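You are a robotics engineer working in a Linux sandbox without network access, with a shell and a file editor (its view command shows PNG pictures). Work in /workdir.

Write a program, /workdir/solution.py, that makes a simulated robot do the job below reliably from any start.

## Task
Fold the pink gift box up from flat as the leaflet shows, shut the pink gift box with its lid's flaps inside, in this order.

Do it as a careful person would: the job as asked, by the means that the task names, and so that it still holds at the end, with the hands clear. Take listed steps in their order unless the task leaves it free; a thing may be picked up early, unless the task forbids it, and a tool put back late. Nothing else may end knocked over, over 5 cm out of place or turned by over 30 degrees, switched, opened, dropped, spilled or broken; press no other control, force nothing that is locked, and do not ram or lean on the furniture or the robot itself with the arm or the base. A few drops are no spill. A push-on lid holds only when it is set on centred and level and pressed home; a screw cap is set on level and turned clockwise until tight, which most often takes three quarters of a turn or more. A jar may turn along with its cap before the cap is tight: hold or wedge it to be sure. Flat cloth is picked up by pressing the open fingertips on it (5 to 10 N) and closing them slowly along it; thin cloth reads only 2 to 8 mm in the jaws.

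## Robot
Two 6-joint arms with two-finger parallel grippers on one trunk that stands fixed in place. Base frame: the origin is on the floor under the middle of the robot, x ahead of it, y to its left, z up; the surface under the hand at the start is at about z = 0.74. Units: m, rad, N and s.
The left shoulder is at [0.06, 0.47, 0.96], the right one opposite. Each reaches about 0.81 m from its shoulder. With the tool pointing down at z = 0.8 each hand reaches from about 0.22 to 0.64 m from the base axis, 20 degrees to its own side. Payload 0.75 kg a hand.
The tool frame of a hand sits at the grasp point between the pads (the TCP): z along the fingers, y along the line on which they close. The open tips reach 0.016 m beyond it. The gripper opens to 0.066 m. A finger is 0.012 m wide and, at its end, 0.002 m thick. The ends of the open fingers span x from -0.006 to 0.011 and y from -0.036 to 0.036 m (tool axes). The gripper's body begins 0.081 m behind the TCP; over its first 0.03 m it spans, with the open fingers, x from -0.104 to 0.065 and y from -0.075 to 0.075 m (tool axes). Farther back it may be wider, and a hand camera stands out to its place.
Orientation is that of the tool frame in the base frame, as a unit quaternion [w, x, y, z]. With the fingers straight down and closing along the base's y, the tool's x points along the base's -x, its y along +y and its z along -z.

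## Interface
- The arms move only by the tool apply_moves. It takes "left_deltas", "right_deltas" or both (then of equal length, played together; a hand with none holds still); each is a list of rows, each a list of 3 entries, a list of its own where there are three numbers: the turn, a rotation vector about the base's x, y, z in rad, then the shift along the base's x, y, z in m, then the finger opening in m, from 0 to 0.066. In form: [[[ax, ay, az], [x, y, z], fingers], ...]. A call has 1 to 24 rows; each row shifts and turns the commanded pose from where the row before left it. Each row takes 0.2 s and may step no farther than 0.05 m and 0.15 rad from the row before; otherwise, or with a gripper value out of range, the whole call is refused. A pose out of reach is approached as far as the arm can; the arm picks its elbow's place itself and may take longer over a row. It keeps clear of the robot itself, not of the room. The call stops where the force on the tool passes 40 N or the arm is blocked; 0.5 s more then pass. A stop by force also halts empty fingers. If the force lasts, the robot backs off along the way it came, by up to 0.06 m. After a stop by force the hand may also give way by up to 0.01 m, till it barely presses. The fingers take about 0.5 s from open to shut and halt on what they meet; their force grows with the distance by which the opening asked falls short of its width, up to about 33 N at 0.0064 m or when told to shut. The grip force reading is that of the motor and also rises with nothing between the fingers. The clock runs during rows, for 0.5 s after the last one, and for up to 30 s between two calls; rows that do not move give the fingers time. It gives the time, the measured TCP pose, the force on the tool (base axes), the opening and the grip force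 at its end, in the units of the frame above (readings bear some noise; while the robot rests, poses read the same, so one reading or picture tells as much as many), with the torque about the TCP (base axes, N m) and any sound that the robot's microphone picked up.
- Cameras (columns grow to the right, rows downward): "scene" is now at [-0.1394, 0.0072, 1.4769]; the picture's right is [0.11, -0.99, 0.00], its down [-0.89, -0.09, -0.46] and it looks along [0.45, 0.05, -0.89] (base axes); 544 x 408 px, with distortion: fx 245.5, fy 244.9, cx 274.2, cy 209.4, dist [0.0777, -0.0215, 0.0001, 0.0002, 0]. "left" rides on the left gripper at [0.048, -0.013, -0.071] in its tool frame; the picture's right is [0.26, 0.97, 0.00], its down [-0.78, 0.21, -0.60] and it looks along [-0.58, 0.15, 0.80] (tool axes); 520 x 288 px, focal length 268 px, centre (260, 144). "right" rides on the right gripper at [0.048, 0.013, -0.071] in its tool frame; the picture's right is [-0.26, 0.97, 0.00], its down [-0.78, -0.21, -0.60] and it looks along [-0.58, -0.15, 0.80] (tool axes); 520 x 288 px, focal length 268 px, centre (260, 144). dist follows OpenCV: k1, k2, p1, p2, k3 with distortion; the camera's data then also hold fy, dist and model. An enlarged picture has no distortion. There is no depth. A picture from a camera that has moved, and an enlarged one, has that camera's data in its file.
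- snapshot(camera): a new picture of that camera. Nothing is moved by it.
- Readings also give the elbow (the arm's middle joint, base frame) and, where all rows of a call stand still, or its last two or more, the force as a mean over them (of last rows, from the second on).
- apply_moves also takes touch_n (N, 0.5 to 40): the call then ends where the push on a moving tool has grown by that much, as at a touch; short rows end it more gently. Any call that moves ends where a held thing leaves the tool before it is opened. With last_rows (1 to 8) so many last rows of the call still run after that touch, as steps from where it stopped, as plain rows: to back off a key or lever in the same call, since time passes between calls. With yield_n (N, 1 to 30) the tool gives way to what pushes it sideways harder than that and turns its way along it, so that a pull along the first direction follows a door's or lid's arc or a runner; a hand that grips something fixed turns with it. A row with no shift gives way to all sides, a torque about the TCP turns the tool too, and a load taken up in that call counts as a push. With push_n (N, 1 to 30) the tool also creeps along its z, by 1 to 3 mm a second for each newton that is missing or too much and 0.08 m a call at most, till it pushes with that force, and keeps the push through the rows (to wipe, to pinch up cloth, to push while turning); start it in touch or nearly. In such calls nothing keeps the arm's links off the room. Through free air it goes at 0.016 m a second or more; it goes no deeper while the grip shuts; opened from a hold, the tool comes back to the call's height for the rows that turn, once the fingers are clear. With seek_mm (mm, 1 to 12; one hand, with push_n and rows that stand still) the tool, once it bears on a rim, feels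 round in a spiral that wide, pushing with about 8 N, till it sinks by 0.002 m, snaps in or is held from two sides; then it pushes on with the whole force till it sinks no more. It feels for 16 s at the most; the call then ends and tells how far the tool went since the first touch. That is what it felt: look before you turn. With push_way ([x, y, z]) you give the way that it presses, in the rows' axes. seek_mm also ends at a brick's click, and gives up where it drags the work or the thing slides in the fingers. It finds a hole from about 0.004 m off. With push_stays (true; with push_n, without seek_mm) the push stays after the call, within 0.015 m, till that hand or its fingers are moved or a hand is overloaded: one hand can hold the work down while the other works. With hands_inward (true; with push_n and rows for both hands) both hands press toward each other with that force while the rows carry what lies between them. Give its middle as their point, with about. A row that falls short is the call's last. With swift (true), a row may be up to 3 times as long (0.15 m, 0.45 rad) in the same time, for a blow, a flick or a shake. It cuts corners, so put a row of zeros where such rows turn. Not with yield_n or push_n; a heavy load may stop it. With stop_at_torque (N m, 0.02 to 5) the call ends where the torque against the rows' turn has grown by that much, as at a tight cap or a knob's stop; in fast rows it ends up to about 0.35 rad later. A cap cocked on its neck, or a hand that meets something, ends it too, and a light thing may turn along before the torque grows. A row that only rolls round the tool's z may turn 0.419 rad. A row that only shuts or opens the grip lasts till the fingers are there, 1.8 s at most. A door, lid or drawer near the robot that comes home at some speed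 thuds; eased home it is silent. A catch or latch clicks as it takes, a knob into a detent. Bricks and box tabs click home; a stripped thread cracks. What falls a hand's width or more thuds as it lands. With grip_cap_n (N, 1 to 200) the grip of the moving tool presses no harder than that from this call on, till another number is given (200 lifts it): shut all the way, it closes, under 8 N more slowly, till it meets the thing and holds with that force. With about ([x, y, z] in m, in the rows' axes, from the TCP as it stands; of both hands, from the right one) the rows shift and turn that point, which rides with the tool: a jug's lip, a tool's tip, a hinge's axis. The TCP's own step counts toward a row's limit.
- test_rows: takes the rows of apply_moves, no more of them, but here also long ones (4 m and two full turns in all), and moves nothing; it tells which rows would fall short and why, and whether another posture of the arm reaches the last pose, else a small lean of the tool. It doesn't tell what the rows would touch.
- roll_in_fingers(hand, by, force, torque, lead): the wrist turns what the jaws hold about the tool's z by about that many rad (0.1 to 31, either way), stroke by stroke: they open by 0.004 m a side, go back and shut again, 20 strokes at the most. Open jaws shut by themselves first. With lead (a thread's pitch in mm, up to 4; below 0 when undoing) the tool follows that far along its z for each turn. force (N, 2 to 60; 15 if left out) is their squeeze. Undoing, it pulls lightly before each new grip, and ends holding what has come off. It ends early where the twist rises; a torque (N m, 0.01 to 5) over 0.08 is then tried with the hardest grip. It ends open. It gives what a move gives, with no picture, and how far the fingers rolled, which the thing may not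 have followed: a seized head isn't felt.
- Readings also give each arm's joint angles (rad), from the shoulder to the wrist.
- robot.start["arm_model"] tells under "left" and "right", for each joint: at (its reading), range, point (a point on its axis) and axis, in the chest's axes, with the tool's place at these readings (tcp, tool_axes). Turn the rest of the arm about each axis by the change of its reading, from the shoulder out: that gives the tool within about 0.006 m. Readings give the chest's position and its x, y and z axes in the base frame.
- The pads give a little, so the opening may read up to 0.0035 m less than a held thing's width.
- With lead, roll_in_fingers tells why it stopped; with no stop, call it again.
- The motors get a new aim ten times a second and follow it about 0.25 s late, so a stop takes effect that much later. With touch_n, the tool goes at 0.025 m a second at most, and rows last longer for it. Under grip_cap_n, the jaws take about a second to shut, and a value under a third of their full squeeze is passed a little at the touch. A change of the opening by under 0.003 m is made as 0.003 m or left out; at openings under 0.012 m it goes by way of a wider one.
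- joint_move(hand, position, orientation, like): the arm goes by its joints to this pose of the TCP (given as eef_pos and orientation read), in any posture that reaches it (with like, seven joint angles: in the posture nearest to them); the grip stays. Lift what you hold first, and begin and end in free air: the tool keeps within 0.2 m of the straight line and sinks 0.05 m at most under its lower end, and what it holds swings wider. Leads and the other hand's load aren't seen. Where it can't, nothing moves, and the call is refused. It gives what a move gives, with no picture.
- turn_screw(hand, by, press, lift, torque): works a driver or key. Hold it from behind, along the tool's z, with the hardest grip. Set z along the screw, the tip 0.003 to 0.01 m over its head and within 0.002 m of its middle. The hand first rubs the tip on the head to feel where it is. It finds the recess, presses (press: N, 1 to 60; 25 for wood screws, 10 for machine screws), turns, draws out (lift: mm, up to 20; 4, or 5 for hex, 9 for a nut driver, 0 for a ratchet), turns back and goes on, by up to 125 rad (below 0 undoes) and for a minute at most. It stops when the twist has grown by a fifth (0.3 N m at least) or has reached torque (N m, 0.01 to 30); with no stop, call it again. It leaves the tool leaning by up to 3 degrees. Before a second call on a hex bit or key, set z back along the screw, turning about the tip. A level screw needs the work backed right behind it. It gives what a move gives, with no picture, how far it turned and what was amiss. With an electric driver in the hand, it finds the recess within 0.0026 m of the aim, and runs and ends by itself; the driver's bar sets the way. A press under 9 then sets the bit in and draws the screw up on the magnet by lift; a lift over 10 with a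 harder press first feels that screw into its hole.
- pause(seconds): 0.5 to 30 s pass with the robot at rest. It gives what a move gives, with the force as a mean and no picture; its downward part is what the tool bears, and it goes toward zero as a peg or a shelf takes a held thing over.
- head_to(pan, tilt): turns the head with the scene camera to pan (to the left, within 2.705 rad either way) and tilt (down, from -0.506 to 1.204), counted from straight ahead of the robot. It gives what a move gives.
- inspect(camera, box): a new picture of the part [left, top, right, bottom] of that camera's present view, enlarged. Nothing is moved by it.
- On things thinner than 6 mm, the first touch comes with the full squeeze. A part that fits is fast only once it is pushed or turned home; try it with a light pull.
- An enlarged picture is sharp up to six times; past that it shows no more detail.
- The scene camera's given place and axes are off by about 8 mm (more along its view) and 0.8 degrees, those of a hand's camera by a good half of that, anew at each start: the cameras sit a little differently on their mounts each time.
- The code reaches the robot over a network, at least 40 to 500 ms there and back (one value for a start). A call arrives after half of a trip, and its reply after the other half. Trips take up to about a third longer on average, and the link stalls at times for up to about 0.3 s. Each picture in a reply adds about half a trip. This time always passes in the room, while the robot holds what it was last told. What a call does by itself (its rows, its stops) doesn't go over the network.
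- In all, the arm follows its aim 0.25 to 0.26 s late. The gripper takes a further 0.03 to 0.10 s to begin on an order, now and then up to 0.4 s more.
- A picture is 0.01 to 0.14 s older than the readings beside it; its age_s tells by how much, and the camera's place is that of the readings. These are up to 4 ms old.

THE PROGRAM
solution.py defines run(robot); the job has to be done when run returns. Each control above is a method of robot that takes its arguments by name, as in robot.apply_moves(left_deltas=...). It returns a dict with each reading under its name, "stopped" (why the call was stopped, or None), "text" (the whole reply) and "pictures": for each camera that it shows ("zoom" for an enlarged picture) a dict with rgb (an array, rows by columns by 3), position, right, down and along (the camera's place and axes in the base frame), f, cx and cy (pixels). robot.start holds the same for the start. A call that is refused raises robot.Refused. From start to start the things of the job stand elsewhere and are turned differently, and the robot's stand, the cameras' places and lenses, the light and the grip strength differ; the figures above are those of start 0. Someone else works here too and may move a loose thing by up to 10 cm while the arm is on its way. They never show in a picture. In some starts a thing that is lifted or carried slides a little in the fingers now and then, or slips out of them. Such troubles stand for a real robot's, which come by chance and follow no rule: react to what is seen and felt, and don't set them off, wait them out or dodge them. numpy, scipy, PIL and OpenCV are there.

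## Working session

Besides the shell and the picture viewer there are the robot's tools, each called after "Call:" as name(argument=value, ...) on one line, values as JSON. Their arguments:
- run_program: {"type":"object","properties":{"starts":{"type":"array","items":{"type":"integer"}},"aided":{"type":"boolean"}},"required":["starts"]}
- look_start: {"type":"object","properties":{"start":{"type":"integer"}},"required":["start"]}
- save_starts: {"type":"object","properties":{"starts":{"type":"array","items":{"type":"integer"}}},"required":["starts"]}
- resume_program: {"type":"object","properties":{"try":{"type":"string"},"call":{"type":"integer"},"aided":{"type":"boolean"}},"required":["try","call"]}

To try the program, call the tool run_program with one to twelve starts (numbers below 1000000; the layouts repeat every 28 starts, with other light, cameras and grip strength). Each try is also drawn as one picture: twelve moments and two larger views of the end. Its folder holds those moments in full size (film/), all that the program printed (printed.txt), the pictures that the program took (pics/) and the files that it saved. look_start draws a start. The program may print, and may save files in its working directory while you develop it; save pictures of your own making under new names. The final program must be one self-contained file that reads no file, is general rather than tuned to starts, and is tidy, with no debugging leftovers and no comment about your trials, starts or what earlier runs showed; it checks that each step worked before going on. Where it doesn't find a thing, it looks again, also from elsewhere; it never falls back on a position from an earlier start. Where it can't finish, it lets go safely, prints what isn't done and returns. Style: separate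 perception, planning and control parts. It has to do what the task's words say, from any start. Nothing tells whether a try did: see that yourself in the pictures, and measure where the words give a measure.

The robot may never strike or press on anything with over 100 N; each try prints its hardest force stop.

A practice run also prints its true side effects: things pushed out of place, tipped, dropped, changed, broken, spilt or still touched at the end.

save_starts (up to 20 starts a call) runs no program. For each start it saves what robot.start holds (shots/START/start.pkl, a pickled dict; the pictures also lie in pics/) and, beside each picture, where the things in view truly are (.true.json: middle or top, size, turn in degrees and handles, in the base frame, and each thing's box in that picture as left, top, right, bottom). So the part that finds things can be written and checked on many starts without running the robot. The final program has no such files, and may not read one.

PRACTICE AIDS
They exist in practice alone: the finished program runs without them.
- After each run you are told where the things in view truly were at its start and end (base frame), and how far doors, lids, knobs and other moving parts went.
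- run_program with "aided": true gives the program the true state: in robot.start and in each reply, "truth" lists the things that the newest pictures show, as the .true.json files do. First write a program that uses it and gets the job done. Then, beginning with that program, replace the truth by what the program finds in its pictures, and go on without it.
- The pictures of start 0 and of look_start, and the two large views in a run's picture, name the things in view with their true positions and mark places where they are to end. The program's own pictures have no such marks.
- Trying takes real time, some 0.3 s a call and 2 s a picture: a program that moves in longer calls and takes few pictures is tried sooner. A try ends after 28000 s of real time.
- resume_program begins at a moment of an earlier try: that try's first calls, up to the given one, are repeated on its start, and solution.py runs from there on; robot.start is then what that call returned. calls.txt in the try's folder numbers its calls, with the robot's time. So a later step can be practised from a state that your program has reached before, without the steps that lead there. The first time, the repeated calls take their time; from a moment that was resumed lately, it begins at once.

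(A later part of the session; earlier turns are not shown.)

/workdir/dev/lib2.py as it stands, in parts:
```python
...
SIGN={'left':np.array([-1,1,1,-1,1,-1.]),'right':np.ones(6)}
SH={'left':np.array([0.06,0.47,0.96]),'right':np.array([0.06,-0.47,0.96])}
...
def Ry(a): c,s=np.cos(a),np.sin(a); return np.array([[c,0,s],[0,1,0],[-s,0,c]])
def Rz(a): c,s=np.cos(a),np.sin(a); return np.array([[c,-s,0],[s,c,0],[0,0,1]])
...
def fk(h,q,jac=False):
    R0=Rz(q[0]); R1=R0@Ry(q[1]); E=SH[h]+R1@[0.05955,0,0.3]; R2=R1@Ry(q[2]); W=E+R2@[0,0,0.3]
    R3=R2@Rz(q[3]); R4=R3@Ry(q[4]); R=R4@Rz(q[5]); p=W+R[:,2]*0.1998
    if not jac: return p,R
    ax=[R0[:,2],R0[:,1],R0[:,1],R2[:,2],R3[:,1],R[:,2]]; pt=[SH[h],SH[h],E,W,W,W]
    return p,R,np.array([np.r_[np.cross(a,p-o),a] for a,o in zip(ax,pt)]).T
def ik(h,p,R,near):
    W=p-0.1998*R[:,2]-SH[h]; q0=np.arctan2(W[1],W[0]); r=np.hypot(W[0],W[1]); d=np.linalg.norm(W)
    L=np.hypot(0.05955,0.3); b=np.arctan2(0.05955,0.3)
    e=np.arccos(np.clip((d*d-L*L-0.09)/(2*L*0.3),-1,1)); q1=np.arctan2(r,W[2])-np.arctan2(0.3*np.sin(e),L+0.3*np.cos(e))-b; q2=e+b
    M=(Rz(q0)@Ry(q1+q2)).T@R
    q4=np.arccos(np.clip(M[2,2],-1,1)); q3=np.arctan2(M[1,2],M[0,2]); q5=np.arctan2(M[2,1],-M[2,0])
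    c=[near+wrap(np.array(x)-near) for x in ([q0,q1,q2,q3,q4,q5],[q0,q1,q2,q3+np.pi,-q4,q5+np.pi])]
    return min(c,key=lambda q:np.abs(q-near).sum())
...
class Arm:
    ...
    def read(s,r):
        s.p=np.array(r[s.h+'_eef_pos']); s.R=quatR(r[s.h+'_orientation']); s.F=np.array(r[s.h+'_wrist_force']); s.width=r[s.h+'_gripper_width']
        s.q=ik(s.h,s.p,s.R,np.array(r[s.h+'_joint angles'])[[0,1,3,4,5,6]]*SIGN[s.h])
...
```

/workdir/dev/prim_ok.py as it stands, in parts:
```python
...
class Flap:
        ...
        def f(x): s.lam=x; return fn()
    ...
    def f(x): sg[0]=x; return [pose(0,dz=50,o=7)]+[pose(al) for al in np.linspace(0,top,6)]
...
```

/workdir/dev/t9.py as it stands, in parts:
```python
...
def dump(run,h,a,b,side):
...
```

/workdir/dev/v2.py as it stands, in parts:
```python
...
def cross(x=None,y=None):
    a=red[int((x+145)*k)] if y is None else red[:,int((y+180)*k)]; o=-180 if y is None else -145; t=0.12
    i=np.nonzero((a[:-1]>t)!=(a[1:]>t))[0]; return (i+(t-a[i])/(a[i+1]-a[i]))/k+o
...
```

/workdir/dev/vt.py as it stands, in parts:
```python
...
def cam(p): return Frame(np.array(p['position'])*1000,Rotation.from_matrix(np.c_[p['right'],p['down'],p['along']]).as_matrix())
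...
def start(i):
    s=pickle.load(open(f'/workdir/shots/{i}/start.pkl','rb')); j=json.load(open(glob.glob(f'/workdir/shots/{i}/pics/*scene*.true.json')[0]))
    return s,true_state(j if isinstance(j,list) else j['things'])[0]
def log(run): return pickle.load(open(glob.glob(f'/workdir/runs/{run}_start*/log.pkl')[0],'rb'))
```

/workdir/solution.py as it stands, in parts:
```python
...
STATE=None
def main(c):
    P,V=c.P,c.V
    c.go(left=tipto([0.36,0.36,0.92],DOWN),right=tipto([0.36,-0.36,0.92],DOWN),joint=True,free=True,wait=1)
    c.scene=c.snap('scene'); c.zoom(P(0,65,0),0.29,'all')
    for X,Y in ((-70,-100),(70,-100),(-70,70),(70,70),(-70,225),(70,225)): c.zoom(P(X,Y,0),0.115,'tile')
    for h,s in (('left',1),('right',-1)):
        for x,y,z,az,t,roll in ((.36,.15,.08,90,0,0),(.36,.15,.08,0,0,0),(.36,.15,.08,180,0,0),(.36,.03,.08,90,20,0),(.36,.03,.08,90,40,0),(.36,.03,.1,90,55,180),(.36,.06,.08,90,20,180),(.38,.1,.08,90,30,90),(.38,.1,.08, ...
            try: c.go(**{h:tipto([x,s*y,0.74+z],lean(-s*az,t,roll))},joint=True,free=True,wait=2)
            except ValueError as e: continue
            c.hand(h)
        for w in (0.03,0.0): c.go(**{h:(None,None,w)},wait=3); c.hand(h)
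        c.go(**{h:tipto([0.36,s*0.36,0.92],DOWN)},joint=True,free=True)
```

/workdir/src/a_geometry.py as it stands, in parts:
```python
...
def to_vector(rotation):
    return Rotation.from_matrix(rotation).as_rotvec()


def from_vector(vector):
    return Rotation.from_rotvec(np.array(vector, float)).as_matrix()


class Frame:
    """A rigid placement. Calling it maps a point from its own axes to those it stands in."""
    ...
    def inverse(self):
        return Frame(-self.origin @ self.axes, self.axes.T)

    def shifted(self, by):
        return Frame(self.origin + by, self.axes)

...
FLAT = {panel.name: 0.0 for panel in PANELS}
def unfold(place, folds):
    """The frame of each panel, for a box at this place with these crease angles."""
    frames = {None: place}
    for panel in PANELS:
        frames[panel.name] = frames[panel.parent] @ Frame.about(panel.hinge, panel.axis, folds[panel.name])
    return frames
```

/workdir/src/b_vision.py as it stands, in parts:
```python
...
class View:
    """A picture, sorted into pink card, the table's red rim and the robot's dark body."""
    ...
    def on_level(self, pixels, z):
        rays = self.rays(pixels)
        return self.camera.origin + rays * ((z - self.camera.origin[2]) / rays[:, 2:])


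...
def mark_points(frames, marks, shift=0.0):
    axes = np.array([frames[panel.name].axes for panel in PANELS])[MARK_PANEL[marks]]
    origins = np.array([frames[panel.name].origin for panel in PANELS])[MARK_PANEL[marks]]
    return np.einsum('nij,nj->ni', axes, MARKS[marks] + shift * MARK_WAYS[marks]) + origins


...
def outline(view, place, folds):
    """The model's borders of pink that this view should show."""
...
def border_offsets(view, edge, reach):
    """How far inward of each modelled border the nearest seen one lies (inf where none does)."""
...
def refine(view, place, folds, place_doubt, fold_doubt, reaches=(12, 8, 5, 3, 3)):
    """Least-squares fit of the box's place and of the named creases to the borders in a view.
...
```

```bash
cd /workdir && cat >> dev/vt.py <<'EOF'
def tool(r,h): q=r[h+'_orientation']; return Frame(np.array(r[h+'_eef_pos'])*1000,Rotation.from_quat(list(q[1:])+list(q[:1])).as_matrix())
EOF
cat > dev/v7.py <<'EOF'
exec(open('/workdir/dev/vt.py').read())
OFF=pickle.load(open('/tmp/off.pkl','rb')); D={}
for i in (0,1,5):
    L=pickle.load(open(f'runs/057_start{i}/log.pkl','rb')); B=start(i)[1]
    for e in L:
        if e.get('tag') not in ('l','r'): continue
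        h='left' if e['tag']=='l' else 'right'; r=[x for x in L if x['n']<e['n'] and 'left_eef_pos' in x['r']][-1]['r']; T=tool(r,h); p=e['pic']
        v=View(p,cam(p).shifted(T.axes@OFF[i,h])); f=refine(v,B,FLAT,(10,10,8,3,3,3),{},(45,35,25,18,12,8,5,3,3))
        E=B@f.place.inverse(); tip=T((3.5,0,16)); sp=np.array([f.spread[k] for k in 'xyzabc'])
        D.setdefault((i,h),[]).append((r,T,E,f.matched,f.share,sp,f.place))
        if i in (0,5) and r[h+'_gripper_width']>0.06: print(i,h[0],f'{f.matched:3.0f} {f.share:.2f}',(E(tip)-tip).round(0),np.degrees(to_vector(E.axes)),sp[3:])
pickle.dump({k:[(a[0],a[2].origin,a[2].axes,a[3],a[4],a[5]) for a in v] for k,v in D.items()},open('/tmp/err.pkl','wb'))
EOF
python3 dev/v7.py | sed 's/\. / /g; s/  */ /g'
```

```text
0 l 151 0.88 [-1 -1 2.] [ 1.2 -3 -1.1] [1 0.6 0.2]
0 l 157 0.86 [ 0 -3 1.] [ 1 -2.7 -1 ] [0.3 0.2 0.2]
0 l 146 0.99 [3 0 1.] [-0.2 -1.5 -0.7] [1 2.4 0.4]
0 l 93 0.83 [-5 0 1.] [ 1.2 -2.5 -0.8] [0.9 0.5 0.4]
0 l 83 0.88 [-9 4 -3.] [ 2 -1.7 -1 ] [0.8 0.4 0.6]
0 l 139 0.86 [-12 3 -4.] [ 0.1 -0.6 -1.5] [1.4 2.6 0.2]
0 l 141 0.92 [-0 -0 -0.] [ 0.3 -1 -0.7] [2 2.4 0.3]
0 l 114 0.81 [-4 2 -3.] [ 1.5 -1.7 -0.9] [0.7 1.2 0.3]
0 l 132 0.83 [-6 -0 -1.] [ 2.1 -1.4 -1 ] [0.3 0.4 0.2]
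0 l 43 0.82 [-18 11 -8.] [-1.4 -0.8 0.6] [1.5 2.4 0.9]
0 l 156 0.86 [-18 0 -7.] [ 3.2 1.1 -2.8] [0.2 0.3 0.2]
0 l 95 0.85 [-5 2 -3.] [ 2.2 -2.2 0.1] [0.8 0.4 0.7]
0 l 95 0.77 [-8 -7 2.] [ 2.1 -2.1 0.5] [1.1 1.3 1.2]
0 l 96 0.68 [-1 -1 -1.] [ 1.3 -2 -0.4] [0.3 0.5 0.2]
0 l 72 0.90 [ 2 -2 -5.] [ 2.9 -2.1 0.5] [0.4 0.6 0.4]
0 l 153 0.85 [11 -2 1.] [ 1.4 4.6 -1.1] [0.6 0.6 0.2]
0 r 173 0.81 [ 2 -7 1.] [-2.9 1 1.7] [0.7 0.4 0.2]
0 r 130 0.80 [ 2 -8 0.] [-2.2 0.7 1.6] [0.8 0.6 0.2]
0 r 81 0.77 [ 0 -10 1.] [-1 -0.4 0.8] [1.7 2.3 0.8]
0 r 112 0.95 [-0 -8 -2.] [-2.7 0.9 2.4] [0.3 0.5 0.3]
0 r 68 0.74 [-5 -3 -4.] [-0.8 0.8 3.1] [1 0.4 0.5]
0 r 106 0.68 [-8 2 1.] [ 0.7 -1.1 2.9] [2.4 2.7 0.4]
0 r 108 0.74 [-2 -9 -0.] [-0.5 -0.2 1.7] [2 1.8 0.5]
0 r 128 0.78 [-4 -2 -2.] [-1.2 1.1 3 ] [0.4 0.5 0.2]
0 r 112 0.73 [-4 -2 -3.] [-2.1 0.9 2.7] [0.4 1.3 0.2]
0 r 91 0.78 [-5 5 3.] [ 1 -0.2 2.9] [0.4 0.4 0.3]
0 r 49 0.62 [-4 1 7.] [0 0.2 2.4] [1 2.1 0.5]
0 r 65 0.63 [-3 -0 -2.] [-2.1 1 2.6] [0.3 0.4 0.3]
0 r 86 0.74 [-3 -2 -7.] [-2.3 0.1 2.3] [0.8 1.6 0.9]
0 r 102 0.62 [-2 -4 -1.] [-2.2 0.5 2 ] [1.1 0.7 0.2]
0 r 80 0.70 [ 1 -7 3.] [-1.7 0.7 1.6] [1.4 1.5 0.5]
0 r 210 0.84 [ 1 -7 1.] [-2.9 0.9 1.6] [0.4 0.3 0.1]
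5 l 144 0.98 [-5 -7 4.] [-4 -1 1.8] [0.5 0.4 0.2]
5 l 137 0.90 [-4 -9 2.] [-3.8 -2 1.9] [0.3 0.3 0.2]
5 l 149 0.97 [-3 -8 7.] [-1.7 -1 1.2] [1.9 2.3 0.5]
5 l 101 0.93 [-1 -6 7.] [-3.4 -1.4 2.6] [0.9 0.6 0.4]
5 l 83 0.88 [5 0 3.] [-0.8 -2.2 4.2] [0.7 0.5 0.6]
5 l 157 0.94 [ 8 15 -2.] [ 0.7 -0.5 4.7] [2.2 2.6 0.3]
5 l 169 0.94 [ 5 -4 7.] [-2.7 0.5 2.8] [0.8 2.4 0.2]
5 l 135 0.90 [7 4 7.] [-1.3 -1.4 3.3] [0.5 1 0.3]
5 l 156 0.89 [6 3 4.] [-1.3 -2.8 4.4] [0.1 0.2 0.2]
5 l 90 0.99 [ 6 13 -7.] [2.1 0.3 3.7] [0.4 1.5 0.3]
5 l 116 0.97 [ 4 13 -7.] [ 2.4 -0.6 4.5] [0.2 0.3 0.3]
5 l 123 0.94 [3 2 7.] [-3 -2.1 3.3] [0.3 0.4 0.5]
5 l 99 0.73 [4 1 7.] [-3.5 -2.3 2.8] [0.8 0.5 1 ]
5 l 105 0.79 [ 2 -2 6.] [-2.6 -2.4 2.2] [0.6 0.7 0.4]
5 l 117 0.84 [-1 -7 -0.] [-3.7 -2 2.4] [0.5 0.6 0.2]
5 l 181 0.96 [-5 -7 3.] [-4.2 -1.1 1.8] [0.2 0.3 0.1]
5 r 165 0.91 [0 2 1.] [-1 -1.2 5 ] [0.4 0.3 0.2]
5 r 123 0.82 [0 3 2.] [-0.5 -1.4 4.7] [0.4 0.5 0.2]
5 r 68 1.00 [ 2 -0 0.] [ 1.4 -0.4 3.9] [2.5 2.4 1 ]
5 r 121 0.90 [-1 1 0.] [-0.8 -2.6 4.6] [0.4 0.4 0.3]
5 r 82 0.89 [-4 -1 -2.] [-1.3 -3.4 4.1] [0.4 0.4 0.4]
5 r 128 0.96 [-3 -3 -5.] [-0.6 -1.4 3.1] [2 2.6 0.4]
5 r 146 0.90 [-1 2 -0.] [-0.4 -2.9 4.1] [1.2 1 0.3]
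5 r 119 0.84 [-3 2 -0.] [-1.2 -2.9 3.8] [0.2 0.3 0.3]
5 r 105 0.81 [-1 1 -3.] [-1.1 -1.5 4.3] [0.4 1.3 0.2]
5 r 124 0.91 [-10 1 -4.] [-1.6 -3.2 3.2] [0.3 0.3 0.3]
5 r 23 0.92 [-3 -3 -5.] [ 1 -0.2 0.6] [1.3 2.8 0.8]
5 r 84 0.92 [-1 1 -2.] [-1.1 -3 3.8] [0.3 0.5 0.4]
5 r 93 0.96 [-3 2 0.] [-1.8 -3 4 ] [0.4 0.6 0.7]
5 r 72 0.82 [ 2 2 -2.] [-1.7 -2.1 3.6] [1.1 1.1 0.8]
5 r 38 1.00 [ 3 2 -1.] [ 1.2 -0.7 2.7] [2.2 1.6 1.1]
5 r 173 0.92 [1 2 1.] [-0.8 -1.3 4.9] [0.5 0.3 0.2]
```

```bash
cd /workdir && cat > dev/v8.py <<'EOF'
exec(open('/workdir/dev/vt.py').read())
from scipy.optimize import least_squares
ns={}; exec(open('dev/lib2.py').read().split('class Arm')[0],ns); fk,ik,SIGN,SH,Rz,Ry=[ns[k] for k in ('fk','ik','SIGN','SH','Rz','Ry')]
np.set_printoptions(precision=1,suppress=True,linewidth=200)
OFF=pickle.load(open('/tmp/off.pkl','rb'))
def grav(h,q):
    p,R,J=fk(h,q,True); R1=Rz(q[0])@Ry(q[1]); E=SH[h]+R1@[0.05955,0,0.3]; W=p-0.1998*R[:,2]; pts=[SH[h],SH[h],E,W,W,W]; ax=J[3:].T
    ms=[(0.8,(SH[h]+E)/2,1),(0.7,(E+W)/2,2),(0.9,W+0.09*R[:,2]-0.01*R[:,0],5)]
    return np.array([sum(m*np.cross(c-pts[j],[0,0,-9.81])@ax[j] for m,c,k in ms if k>=j) for j in range(6)])
data={}
for i in (0,1,5):
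    L=pickle.load(open(f'runs/057_start{i}/log.pkl','rb')); B=start(i)[1]
    for e in L:
        if e.get('tag') not in ('l','r'): continue
        h='left' if e['tag']=='l' else 'right'; r=[x for x in L if x['n']<e['n'] and 'left_eef_pos' in x['r']][-1]['r']; T=tool(r,h); p=e['pic']
        if r[h+'_gripper_width']<0.06: continue
        v=View(p,cam(p).shifted(T.axes@OFF[i,h])); f=refine(v,B,FLAT,(10,10,8,3,3,3),{},(45,35,25,18,12,8,5,3,3))
        ed=outline(v,f.place,FLAT); o=border_offsets(v,ed,2); k=np.isfinite(o); X=mark_points(unfold(Frame(),FLAT),ed.marks[k])
        q=ik(h,T.origin/1000,T.axes,np.array(r[h+'_joint angles'])[[0,1,3,4,5,6]]*SIGN[h])
        data.setdefault((i,h),[]).append(dict(q=q,M=T.inverse()@v.camera,X=X,u=ed.pixels[k]+ed.inward[k]*o[k,None],n=ed.inward[k],v=v,B=B,tau=grav(h,q),own=(B@f.place.inverse())(T((3.5,0,16))),T=T))
def model(x,h,d):
    dq=np.radians(x[:6]+x[6:12]*d['tau']+x[12:18]*np.tanh(d['tau']/0.05)); p,R=fk(h,d['q']+dq); return Frame(p*1000+x[21:24],R)@Frame(x[24:27],from_vector(np.radians(x[27:30])))
def res(x,h,D):
    out=[]
    for d in D:
        C=model(x,h,d)@d['M']@Frame((0,0,0),from_vector(np.radians(x[18:21]))); s=C.inverse()(d['B'](d['X'])); out.append((((d['v'].centre+d['v'].focal*s[:,:2]/s[:,2:])-d['u'])*d['n']).sum(1)/3)
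    return np.concatenate(out)
for name,S in (('offsets',[2]*6+[0]*12+[.5]*3+[1]*3+[1]*3+[0]*3),('+sag',[2]*6+[0,1,1,2,2,0]+[0]*6+[.5]*3+[1]*3+[1]*3+[0]*3),('+play',[2]*6+[0,1,1,2,2,0]+[0,0,0,1,1,1]+[.5]*3+[1]*3+[1]*3+[0]*3),('+base',[2]*6+[0,1,1,2,2,0]+[0,0,0,1,1,1]+[.5]*3+[8]*3+[4]*3+[2]*3)):
    S=np.array(S,float); print(name)
    for (i,h),D in data.items():
        r=least_squares(lambda y:np.r_[res(y*S,h,D),y],np.zeros(30),loss='soft_l1'); x=r.x*S; e=np.array([model(x,h,d)((3.5,0,16))-d['own'] for d in D])
        print(i,h[0],'px %.1f'%(3*np.sqrt(np.mean(res(x,h,D)**2))),'tip',np.sqrt((e**2).mean(0)),x[:6],*([x[7:11].round(2).tolist()] if name!='offsets' else []),*([x[15:18],x[18:21],x[21:24],x[24:27],x[27:]] if name in('+base',) else []))
EOF
python3 dev/v8.py | sed 's/\. / /g; s/  */ /g'
```

```text
offsets
0 l px 1.6 tip [3.2 2.7 1.2] [-1.2 -0.3 0.4 3.2 -1.5 -2 ]
0 r px 0.6 tip [1.1 1.4 1.5] [ 0.3 -0.1 0.4 -1.6 2 -0.6]
1 l px 0.6 tip [2.3 2 1.2] [ 0.4 0.1 0.1 -1.3 2.3 -1 ]
1 r px 0.6 tip [1.4 1.7 1.4] [ 0.2 -0.2 0.3 -0.6 -0.8 -2.8]
5 l px 0.6 tip [1.3 1.9 1.8] [ 0.7 0.1 -0.1 -2.2 -3.8 0 ]
5 r px 0.7 tip [2.4 1.8 1.3] [ 0.5 -0.1 0.3 -1.9 -1 -3.3]
+sag
0 l px 1.6 tip [3.2 2.7 1.2] [-1.2 -0.5 0.4 3.2 -1.5 -2 ] [0.01, 0.03, 0.15, 0.03]
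0 r px 0.6 tip [0.9 1.4 1.5] [ 0.4 0.5 -0.2 -1.6 1.9 -0.5] [-0.07, 0.17, 0.19, -0.03]
1 l px 0.6 tip [2.2 1.9 1.2] [ 0.3 0.3 -0.3 -1.2 2.2 -1.1] [-0.04, 0.15, 0.26, -0.01]
1 r px 0.6 tip [1.4 1.6 1.4] [ 0.2 -0.1 0.1 -0.6 -0.9 -2.8] [-0.02, 0.13, 0.0, -0.17]
5 l px 0.6 tip [1.3 1.9 1.9] [ 0.6 0.5 -0.5 -2.2 -3.8 0 ] [-0.05, 0.1, 0.36, -0.08]
5 r px 0.7 tip [2.4 1.8 1.3] [ 0.6 -0 0 -1.9 -1.1 -3.3] [-0.02, 0.13, -0.2, -0.22]
+play
0 l px 1.6 tip [3.2 2.7 1.2] [-1.2 -0.4 0.4 3.2 -1.5 -2 ] [0.0, 0.02, 0.45, 0.05]
0 r px 0.6 tip [0.8 1.4 1.5] [ 0.4 0.6 -0.2 -1.7 2 -0.5] [-0.09, 0.17, 0.48, 0.04]
1 l px 0.6 tip [2.2 1.9 1.2] [ 0.3 0.3 -0.3 -1.2 2.2 -1.1] [-0.04, 0.14, 0.39, -0.03]
1 r px 0.6 tip [1.3 1.6 1.5] [ 0.2 0.1 0 -0.6 -0.9 -2.8] [-0.03, 0.12, 0.01, -0.21]
5 l px 0.6 tip [1.3 1.9 1.9] [ 0.6 0.6 -0.5 -2.1 -3.8 0 ] [-0.05, 0.11, 0.54, -0.15]
5 r px 0.7 tip [2.4 1.7 1.3] [ 0.6 0 0 -1.9 -1.1 -3.3] [-0.03, 0.13, 0.03, -0.17]
+base
0 l px 1.6 tip [3.2 2.7 1.3] [-1.2 -0.5 0.4 3.2 -1.5 -0.9] [0.01, 0.01, 0.31, -0.01] [-0.1 0 -0.1] [ 0 0 -0.] [-2.9 0.4 -2.5] [-0.3 -1.3 -1.4] [-0.3 0.3 -0.9]
0 r px 0.6 tip [0.8 1.4 1.5] [ 0.4 0.7 -0.2 -1.7 2 -0.2] [-0.09, 0.17, 0.53, 0.08] [-0.1 -0 -0.1] [ 0 0 -0.] [6.7 1.4 2.1] [-0.1 -0.2 -0.2] [-0.3 0.1 -0.2]
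1 l px 0.6 tip [2.2 1.9 1.2] [ 0.3 0.4 -0.3 -1.2 2.2 -0.5] [-0.04, 0.14, 0.44, -0.06] [-0 0 -0.] [-0 0 -0.] [7.3 2.7 0.4] [-0.2 -0.7 -1.5] [-0.1 0.1 -0.5]
1 r px 0.6 tip [1.3 1.6 1.5] [ 0.2 0.1 -0.1 -0.6 -0.9 -1.4] [-0.04, 0.12, -0.04, -0.25] [-0 0 -0.2] [-0 0 -0.1] [-2.7 -0.3 -0.1] [-0.2 0.2 -0.5] [-0 -0 -1.4]
5 l px 0.6 tip [1.3 1.7 1.7] [ 0.7 0.8 -0.7 -2.1 -3.8 0.1] [-0.06, 0.1, 0.51, -0.2] [-0.1 0 0 ] [-0 -0.1 -0 ] [-13.7 4.8 1.9] [ 0 -0.9 -1.4] [-0.1 -0.4 0.1]
5 r px 0.7 tip [2.3 1.7 1.3] [ 0.5 0.1 -0 -2 -1 -1.7] [-0.03, 0.14, -0.1, -0.19] [-0.1 -0 -0 ] [ 0 0.1 -0.1] [-2.6 2.2 -0.2] [-0.2 0 -0.4] [-0.3 -0 -1.7]
```

```bash
cd /workdir; ls -la --time-style=full-iso runs/057_start*/log.pkl runs/057_start0/solution.py solution.py | cut -c25-; for r in 026 027 028 029 030 031 032 033 034 035; do echo "== $r $(grep -o "STATE *= *{'n': *[0-9]*" runs/${r}_start0/solution.py)"; python3 - <<EOF
s=open('runs/${r}_start0/solution.py').read(); print(s[s.rindex('def main(c)'):].split('\nSTATE')[0][:1500])
EOF
done
```

```text
 21456584 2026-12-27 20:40:43.046064397 +0000 runs/057_start0/log.pkl
    28190 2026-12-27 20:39:05.083256658 +0000 runs/057_start0/solution.py
 21455467 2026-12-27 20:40:32.522064869 +0000 runs/057_start1/log.pkl
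 21455265 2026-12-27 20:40:32.466064872 +0000 runs/057_start5/log.pkl
    28190 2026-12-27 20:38:33.884590728 +0000 solution.py
== 026 STATE={'n': 20
def main(c):
    P,V=c.P,c.V
    pair(c,0,91.5,43.3,goal=(0.395,0.055,0)); c.say(c.mem['box'])
    hold(c,'right',P(0,-140,3),(azim(V(0,1,0)),25),13); ear(c,'left',1); ear(c,'left',-1,goal=(0.395,-0.055,0)); relocate(c); c.say(c.mem['box'])
    hold(c,'left',P(0,150,3),(azim(V(0,-1,0)),25),13); ear(c,'right',1); ear(c,'right',-1); leave(c,'left'); c.zoom(P(0,0,0),0.25)

== 027 STATE={'n': 98
def main(c):
    P,V=c.P,c.V
    letgo(c,'left',0.03,0.05); leave(c,'right'); relocate(c); wallgrip(c,'left',-91.5,0,43); carry(c,'left',(0.385,-0.04,0)); letgo(c,'left'); relocate(c); c.say(c.mem['box'])
    hold(c,'left',P(0,150,3),(azim(V(0,-1,0)),25),13); ear(c,'right',1); ear(c,'right',-1); leave(c,'left'); relocate(c); c.say(c.mem['box'])
    wallgrip(c,'left',-91.5,30,43,25); front(c); letgo(c,'right'); letgo(c,'left'); c.zoom(P(0,-20,20),0.17)

== 028 STATE={'n': 115
def main(c):
    P,V=c.P,c.V
    ear(c,'right',1); ear(c,'right',-1); leave(c,'left'); relocate(c); c.say(c.mem['box'])
    wallgrip(c,'left',-91.5,30,43,25); front(c); letgo(c,'right'); letgo(c,'left'); c.zoom(P(0,-20,20),0.17)

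== 029 STATE={'n': 160
def main(c):
    P,V=c.P,c.V; h='right'; a=c.arm[h]
    f=Flap(P(-10,-76.6,1.5),V(0,-1,0),91,V(1,0,0),(0,0))
    inner=lambda y,z,b,w=0.0:tipto(f.at(-y,z-1.5),f.R(b),w,-f.sd)
    c.hand('left','pressed')
    for z in (47,55,47,38):
        c.go(right=inner(45,z,-25,0.055),step=0.007,wait=3); c.hand('left',str(z)); c.show(h)
    p,R=fk('left',c.arm['left'].qd); c.go(left=(p,R,0.03),wait=2); c.hand('left','open'); c.go(left=(p+UP*0.05,),free=True); c.hand('left','up')
    c.go(left=tipto(P(-20,20,50),lean(-90,40),0.066),joint=True); c.hand('left','view')
    c.go(right=inner(42,25,-20,0.05),step=0.007,wait=3); c.hand('left','25'); c.show(h)

== 030 STATE={'n': 170
def main(c):
    P,V=c.P,c.V; h='right'; a=c.arm[h]; c.mem['box']=[0.385,-0.042,rad(2.3)]
    f=Flap(P(-10,-76.6,1.5),V(0,-1,0),91,V(1,0,0),(0,0))
    inner=lambda y,z,b,w=0.0:tipto(f.at(-y,z-1.5),f.R(b),w,-f.sd)
    def down(t,b,d=31,gap=0):
        y,z=6.8+d*np.cos(rad(t))+1.5*np.sin(rad(t)),44.5-d*np.sin(rad(t))+1.5*np.cos(rad(t))
        return inner(y,z,b,(y+1.5+gap)/np.cos(rad(b))/1000)
    for t,b,gap in ((25,-22,8),(40,-18,4),(55,-12,2),(70,-5,0),(85,0,0)):
        c.go(right=down(t,b,gap=gap),step=0.005,turn=0.05,wait=3); c.hand('left',str(t)); c.show(h)
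    c.go(right=(None,None,0),wait=4); c.hand('left','shut'); c.show(h)
    letgo(c,'left'); c.hand('left'); letgo(c,'right'); c.go(left=tipto(P(-50,200,150),DOWN),right=tipto(P(-50,-200,150),DOWN),joint=True); c.zoom(P(0,-20,20),0.17)

== 031 STATE={'n': 175
def main(c):
    P,V=c.P,c.V; h='right'; a=c.arm[h]; c.mem['box']=[0.385,-0.042,rad(2.3)]
    f=Flap(P(-10,-76.6,1.5),V(0,-1,0),91,V(1,0,0),(0,0))
    inner=lambda y,z,b,w=0.0:tipto(f.at(-y,z-1.5),f.R(b),w,-f.sd)
    def down(t,b,d=31,gap=0):
        y,z=6.8+d*np.cos(rad(t))+1.5*np.sin(rad(t)),44.5-d*np.sin(rad(t))+1.5*np.cos(rad(t))
        return inner(y,z,b,(y+1.5+gap)/np.cos(rad(b))/1000)
    for t,b,gap in ((55,-12,2),(70,-5,0),(85,0,0)):
        c.go(right=down(t,b,gap=gap),step=0.005,turn=0.05,wait=3); c.hand('left',str(t)); c.show(h)
    c.go(right=(None,None,0),wait=4); c.hand('left','shut'); c.show(h)
    letgo(c,'left'); c.hand('left'); letgo(c,'right'); c.go(left=tipto(P(-50,200,150),DOWN),right=tipto(P(-50,-200,150),DOWN),joint=True); c.zoom(P(0,-20,20),0.17)

== 032 STATE={'n': 180
def main(c):
    P,V=c.P,c.V; h='right'; a=c.arm[h]
    f=Flap(P(-10,-76.6,1.5),V(0,-1,0),91,V(1,0,0),(0,0))
    O=a.tip(f.sd)+UP*0.000; c.say(c.local(O))
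    def rock(b,w): p=tipto(O,f.R(b),w,f.sd); return p[0],p[1],0.0
    c.go(right=rock(-4,a.width),wait=3); c.hand('left','shut'); c.show(h)
    for b in (-10,-16,0,6,-10,0):
        c.go(right=rock(b,a.width),turn=0.04,wait=2); c.hand('left',str(b)); c.show(h)
    letgo(c,'left'); c.hand('left'); letgo(c,'right'); c.go(left=tipto(P(-50,200,150),DOWN),right=tipto(P(-50,-200,150),DOWN),joint=True); c.zoom(P(0,-20,20),0.17)

== 033 STATE={'n': 202
def main(c):
    P,V=c.P,c.V; h='right'; a=c.arm[h]; c.locate()
    R=lean(90+np.degrees(c.mem['box'][2]),5)
    for X,F in ((0,10),(0,22),(50,22)):
        hold(c,h,P(X,-73,46),R,F); c.go(right=(None,),wait=3); c.hand(h,str(F)); c.show(h); leave(c,h,0.04); c.hand(h,'off')
    c.go(right=tipto(P(-50,-200,150),DOWN),joint=True); c.zoom(P(0,-50,20),0.1)

== 034 STATE={'n': 229
def main(c):
    P,V=c.P,c.V; h='right'; a=c.arm[h]; c.locate()
    R=lean(90+np.degrees(c.mem['box'][2]),50); p=P(0,-76.6+20,46)
    c.go(right=tipto(p+UP*0.05,R,0),joint=True,free=True,wait=1); c.go(right=tipto(p+UP*0.015,R,0),free=True)
    for z in (0,-6,-12,-18):
        c.go(right=tipto(p+UP*z/1000,R,0),step=0.004,wait=2,may_stop=True); c.hand(h,str(z)); c.show(h)
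    leave(c,h,0.04); c.hand(h,'off')
    c.go(right=tipto(P(-50,-200,150),DOWN),joint=True); c.zoom(P(0,-50,20),0.1)

== 035 STATE={'n': 244
def main(c):
    P,V=c.P,c.V; c.locate()
    wallgrip(c,'right',-91.5,-10,43); carry(c,'right',(0.407,-0.195,0)); letgo(c,'right'); relocate(c); c.say(c.mem['box'])
    pair(c,205,87,35,dY=30,T=2,top=110,tl=22,goal=(0.347,-0.15,0)); c.say(c.mem['box'])
    lidflap(c); letgo(c,'left'); c.zoom(P(0,100,20),0.25)
```

```bash
cd /workdir && cat > dev/v9.py <<'EOF'
exec(open('/workdir/dev/vt.py').read())
OFF=pickle.load(open('/tmp/off.pkl','rb'))
L=pickle.load(open(f'runs/057_start0/log.pkl','rb')); B=start(0)[1]
def band(v,E):
    y,x=np.nonzero(v.rim); P=v.camera; v.camera=E@P; W=v.on_level(np.c_[x,y],740); W=W[(np.abs(W[:,1])<300)&(W[:,0]>255)&(W[:,0]<360)]
    if len(W)<200: return None
    k=np.polyfit(W[:,1],W[:,0],1); d=W[:,0]-k[0]*W[:,1]; return np.percentile(d,[2,98]),round(np.degrees(k[0]),1),v.camera.origin.round()
for e in L:
    if e.get('tag') in ('l','r','zall') and e['n'] in (4,12,14,16,20,36,56,58,60,4,5):
        p=e['pic']; v=View(p,cam(p))
        if e['tag']!='zall':
            h='left' if e['tag']=='l' else 'right'; r=[x for x in L if x['n']<e['n'] and 'left_eef_pos' in x['r']][-1]['r']; v.camera=v.camera.shifted(tool(r,h).axes@OFF[0,h])
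        f=refine(v,B,FLAT,(10,10,8,3,3,3),{},(45,35,25,18,12,8,5,3,3)); print(e['n'],e['tag'],band(v,B@f.place.inverse()))
for i in range(20):
    s,B=start(i); p=s['pictures']['scene']; K=np.array([[p['f'],0,p['cx']],[0,p['fy'],p['cy']],[0,0,1]]); q=dict(p,rgb=cv2.undistort(p['rgb'],K,p['dist'])); v=View(q,cam(p))
    f=refine(v,B,FLAT,(10,10,8,.7,.7,.7),{},(12,8,5,3,3)); j=json.load(open(glob.glob(f'/workdir/shots/{i}/pics/*scene*.true.json')[0])); j=j if isinstance(j,list) else j['things']
    print(i,[x.get('foot_top_z') for x in j if x['name']=='pink gift box'][0][0],B.origin[:2],round(B.yaw),band(v,B@f.place.inverse()),[x['centre'][0] for x in j if x['name']=='leaflet'])
EOF
python3 dev/v9.py | sed 's/array//g; s/  */ /g'
```

```text
5 zall (([299.5, 318.4]), np.float64(0.1), ([-130., 9., 1494.]))
20 l (([314.5, 319. ]), np.float64(0.4), ([342., 102., 884.]))
36 l (([313. , 317.3]), np.float64(0.8), ([409., 240., 858.]))
0 0.74 [471. 2.] -1 (([297.8, 312.3]), np.float64(-0.4), ([-143., 20., 1482.])) [0.743]
1 0.74 [488. -23.] 11 (([297.4, 314.1]), np.float64(-0.4), ([-140., -4., 1482.])) []
2 0.74 [483. -78.] -177 (([297.9, 314.1]), np.float64(0.5), ([-146., -31., 1485.])) [0.725]
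3 0.74 [467. -48.] 0 (([296.3, 313.8]), np.float64(0.4), ([-152., -5., 1482.])) []
4 0.74 [491. -42.] 4 (([297.9, 315. ]), np.float64(0.3), ([-135., -9., 1502.])) []
5 0.74 [480. -45.] -2 (([298.4, 313. ]), np.float64(0.2), ([-137., 28., 1497.])) []
6 0.74 [ 472. -111.] -1 (([299.9, 311.3]), np.float64(-0.0), ([-122., 17., 1507.])) [0.727]
7 0.74 [457. -88.] 2 (([298.6, 313.5]), np.float64(-0.3), ([-151., -5., 1477.])) []
8 0.74 [472. -6.] -14 (([298.7, 313.6]), np.float64(-0.7), ([-135., 25., 1501.])) [0.741]
9 0.74 [452. -16.] -9 (([297.8, 314.1]), np.float64(0.3), ([-125., -22., 1507.])) [0.741]
10 0.74 [463. -47.] 21 (([298.2, 313.8]), np.float64(0.2), ([-107., 23., 1497.])) [0.744]
11 0.74 [431. -38.] 9 None [0.698]
12 0.74 [474. -43.] 18 (([300. , 312.2]), np.float64(-0.1), ([-129., -8., 1500.])) [0.744]
13 0.74 [454. -30.] 18 (([301.7, 314.7]), np.float64(-0.0), ([-137., 14., 1493.])) [0.745]
14 0.74 [463. -54.] 3 (([299.8, 313.9]), np.float64(-0.6), ([-121., -11., 1499.])) [0.741]
15 0.74 [469. -45.] 12 (([295.9, 313. ]), np.float64(-0.3), ([-125., 28., 1488.])) [0.74]
16 0.74 [443. -13.] -8 (([296.2, 310.6]), np.float64(0.6), ([-132., -21., 1488.])) []
17 0.74 [453. 46.] -170 (([298.1, 313.6]), np.float64(-0.4), ([-123., 20., 1512.])) [0.712]
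18 0.74 [462. -69.] 0 (([298.8, 314.1]), np.float64(0.6), ([-142., 22., 1483.])) [0.741]
19 0.74 [454. -96.] -11 (([298.3, 312. ]), np.float64(0.4), ([-134., 12., 1491.])) [0.736]
```

```bash
cd /workdir && ls && ls src dev runs | head -150 && cat src/a_geometry.py
```

```text
dev
pics
runs
shots
solution.py
src
start0
dev:
akin.py
b
build.py
e1.py
e10.py
e11.py
e12.py
e13.py
e14.py
e15.py
e16.py
e17.py
e18.py
e19.py
e2.py
e20.py
e21.py
e22.py
e23.py
e24.py
e25.py
e26.py
e27.py
e28.py
e29.py
e3.py
e30.py
e4.py
e5.py
e6.py
e7.py
e8.py
e9.py
geo0.py
kin.py
lib0.py
lib1.py
lib2.py
mock.py
o
plot.py
prim.py
prim_ok.py
rect.py
sheet.py
t1.py
t2.py
t3.py
t4.py
t5.py
t6.py
t7.py
t8.py
t9.py
v1.py
v2.py
v3.py
v4.py
v5.py
v6.py
v7.py
v8.py
v9.py
vt.py

runs:
002_start1
003_start0
004_start0
005_start0
006_start0
007_start0
008_start0
009_start0
010_start0
011_start0
012_start0
013_start0
014_start0
015_start0
016_start0
017_start0
018_start0
019_start0
020_start0
021_start0
022_start0
023_start0
024_start0
025_start0
026_start0
027_start0
028_start0
029_start0
030_start0
031_start0
032_start0
033_start0
034_start0
035_start0
036_start0
037_start0
038_start0
039_start0
040_start0
041_start0
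042_start0
043_start0
044_start0
045_start0
046_start0
047_start0
048_start0
049_start0
050_start0
051_start0
052_start0
053_start0
054_start0
055_start0
056_start0
057_start0
057_start1
057_start5

src:
a_geometry.py
b_vision.py
import re
from collections import namedtuple

import cv2
import numpy as np
from scipy.ndimage import map_coordinates
from scipy.spatial.transform import Rotation

# ======================================================================== geometry

EX, EY, UP = np.eye(3)
TABLE_Z = 740.0


def sin(degrees):
    return np.sin(np.radians(degrees))


def cos(degrees):
    return np.cos(np.radians(degrees))


def heading(v):
    return np.degrees(np.arctan2(v[1], v[0]))


def length(v):
    return float(np.linalg.norm(v))


def turn(axis, degrees):
    """Rotation matrix about a unit axis."""
    x, y, z = axis
    k = np.array([[0, -z, y], [z, 0, -x], [-y, x, 0]])
    return np.eye(3) + sin(degrees) * k + (1 - cos(degrees)) * k @ k


def to_vector(rotation):
    return Rotation.from_matrix(rotation).as_rotvec()


def from_vector(vector):
    return Rotation.from_rotvec(np.array(vector, float)).as_matrix()


class Frame:
    """A rigid placement. Calling it maps a point from its own axes to those it stands in."""

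    def __init__(self, origin=(0, 0, 0), axes=np.eye(3)):
        self.origin, self.axes = np.array(origin, float), np.array(axes, float)

    @classmethod
    def on_table(cls, x, y, yaw):
        return cls((x, y, TABLE_Z), turn(UP, yaw))

    @classmethod
    def about(cls, point, axis, degrees):
        rotation = turn(axis, degrees)
        return cls(point - rotation @ point, rotation)

    def __call__(self, point):
        return np.asarray(point, float) @ self.axes.T + self.origin

    def __matmul__(self, other):
        return Frame(self(other.origin), self.axes @ other.axes)

    def inverse(self):
        return Frame(-self.origin @ self.axes, self.axes.T)

    def shifted(self, by):
        return Frame(self.origin + by, self.axes)

    @property
    def yaw(self):
        return heading(self.axes[:, 0])


# ======================================================================== the blank
# Box axes: origin under the middle of the base, Y toward the lid, X away from the robot.

CARD = 3.0
HALF_X, HALF_Y, WALL = 91.5, 76.6, 43.0
EAR_Y, LID_X, LID_LENGTH, FLAP = 73.2, 87.0, 143.1, 35.0
LID_START = HALF_Y + WALL
LID_END = LID_START + LID_LENGTH


class Panel:
    """A convex piece of card. Its outline, on the flat blank, begins with its own crease."""

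    def __init__(self, name, parent, outline, creases=(0,)):
        self.name, self.parent = name, parent
        corners = np.c_[np.array(outline, float), np.zeros(len(outline))]
        sides = np.roll(corners, -1, 0) - corners
        ways = sides / np.linalg.norm(sides, axis=1)[:, None]
        normals = np.cross(ways, UP)
        normals *= np.sign(normals[0] @ (corners[0] - corners.mean(0)))
        self.hinge, self.axis = corners[0] + UP * CARD / 2, np.cross(UP, normals[0])
        self.planes = np.vstack([normals, UP, -UP])
        self.offsets = np.r_[(normals * corners).sum(1), CARD, 0]
        self.pink = np.array([k in creases for k in range(len(corners))] + [True, True])
        marks = [(corner + side * (k + 0.5) / n + UP * z, way)
                 for corner, side, way in zip(corners, sides, ways)
                 for n in [max(1, round(length(side) / 5))] for k in range(n) for z in (0, CARD)]
        self.marks, self.ways = (np.array(column) for column in zip(*marks))


def blank_panels():
    def band(x0, y0, x1, y1):
        return [(-x0, y0), (x0, y0), (x1, y1), (-x1, y1)]

    panels = [
        Panel('base', None, band(HALF_X, -HALF_Y, HALF_X, HALF_Y), (0, 1, 2, 3)),
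        Panel('front wall', 'base', band(93.3, -HALF_Y, 93.3, -119.6), (0, 2)),
        Panel('wall top', 'front wall', band(89.3, -119.6, 89.3, -126.4), (0, 2)),
        Panel('inner wall', 'wall top', band(89.3, -126.4, 86.5, -167.3)),
        Panel('back wall', 'base', band(92, HALF_Y, 92, LID_START), (0, 2)),
        Panel('lid', 'back wall', band(LID_X, LID_START, LID_X, LID_END), (0, 1, 2, 3)),
        Panel('flap', 'lid', band(82.2, LID_END, 70.6, LID_END + FLAP))]
    for which, sign in (('near', -1), ('far', 1)):
        def placed(*outline):
            return [(sign * x, y) for x, y in outline]

        side = which + ' side'
        panels += [
            Panel(side, 'base', placed((HALF_X, -EAR_Y), (HALF_X, EAR_Y), (135, EAR_Y),
                                       (135, -EAR_Y)), (0, 1, 3)),
            Panel(which + ' front ear', side, placed((94.8, -EAR_Y), (133.2, -EAR_Y), (133.2, -109),
                                                     (123.3, -128.8), (94.8, -128.8))),
            Panel(which + ' back ear', side, placed((94.8, EAR_Y), (133.2, EAR_Y), (133.2, 104.5),
                                                    (123.3, 124), (94.8, 124))),
            Panel(which + ' tab', 'inner wall', placed((33, -167.3), (68.5, -167.3), (65.5, -170.3),
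                                                       (35.5, -170.3))),
            Panel(which + ' wing', 'lid', placed((LID_X, 126.8), (LID_X, 256.5), (122.4, 243), (122.4, 163),
                                                 (108, 140), (101.6, 133), (94, 128)))]
    return panels


PANELS = blank_panels()
FLAT = {panel.name: 0.0 for panel in PANELS}


def unfold(place, folds):
    """The frame of each panel, for a box at this place with these crease angles."""
    frames = {None: place}
    for panel in PANELS:
        frames[panel.name] = frames[panel.parent] @ Frame.about(panel.hinge, panel.axis, folds[panel.name])
    return frames
```

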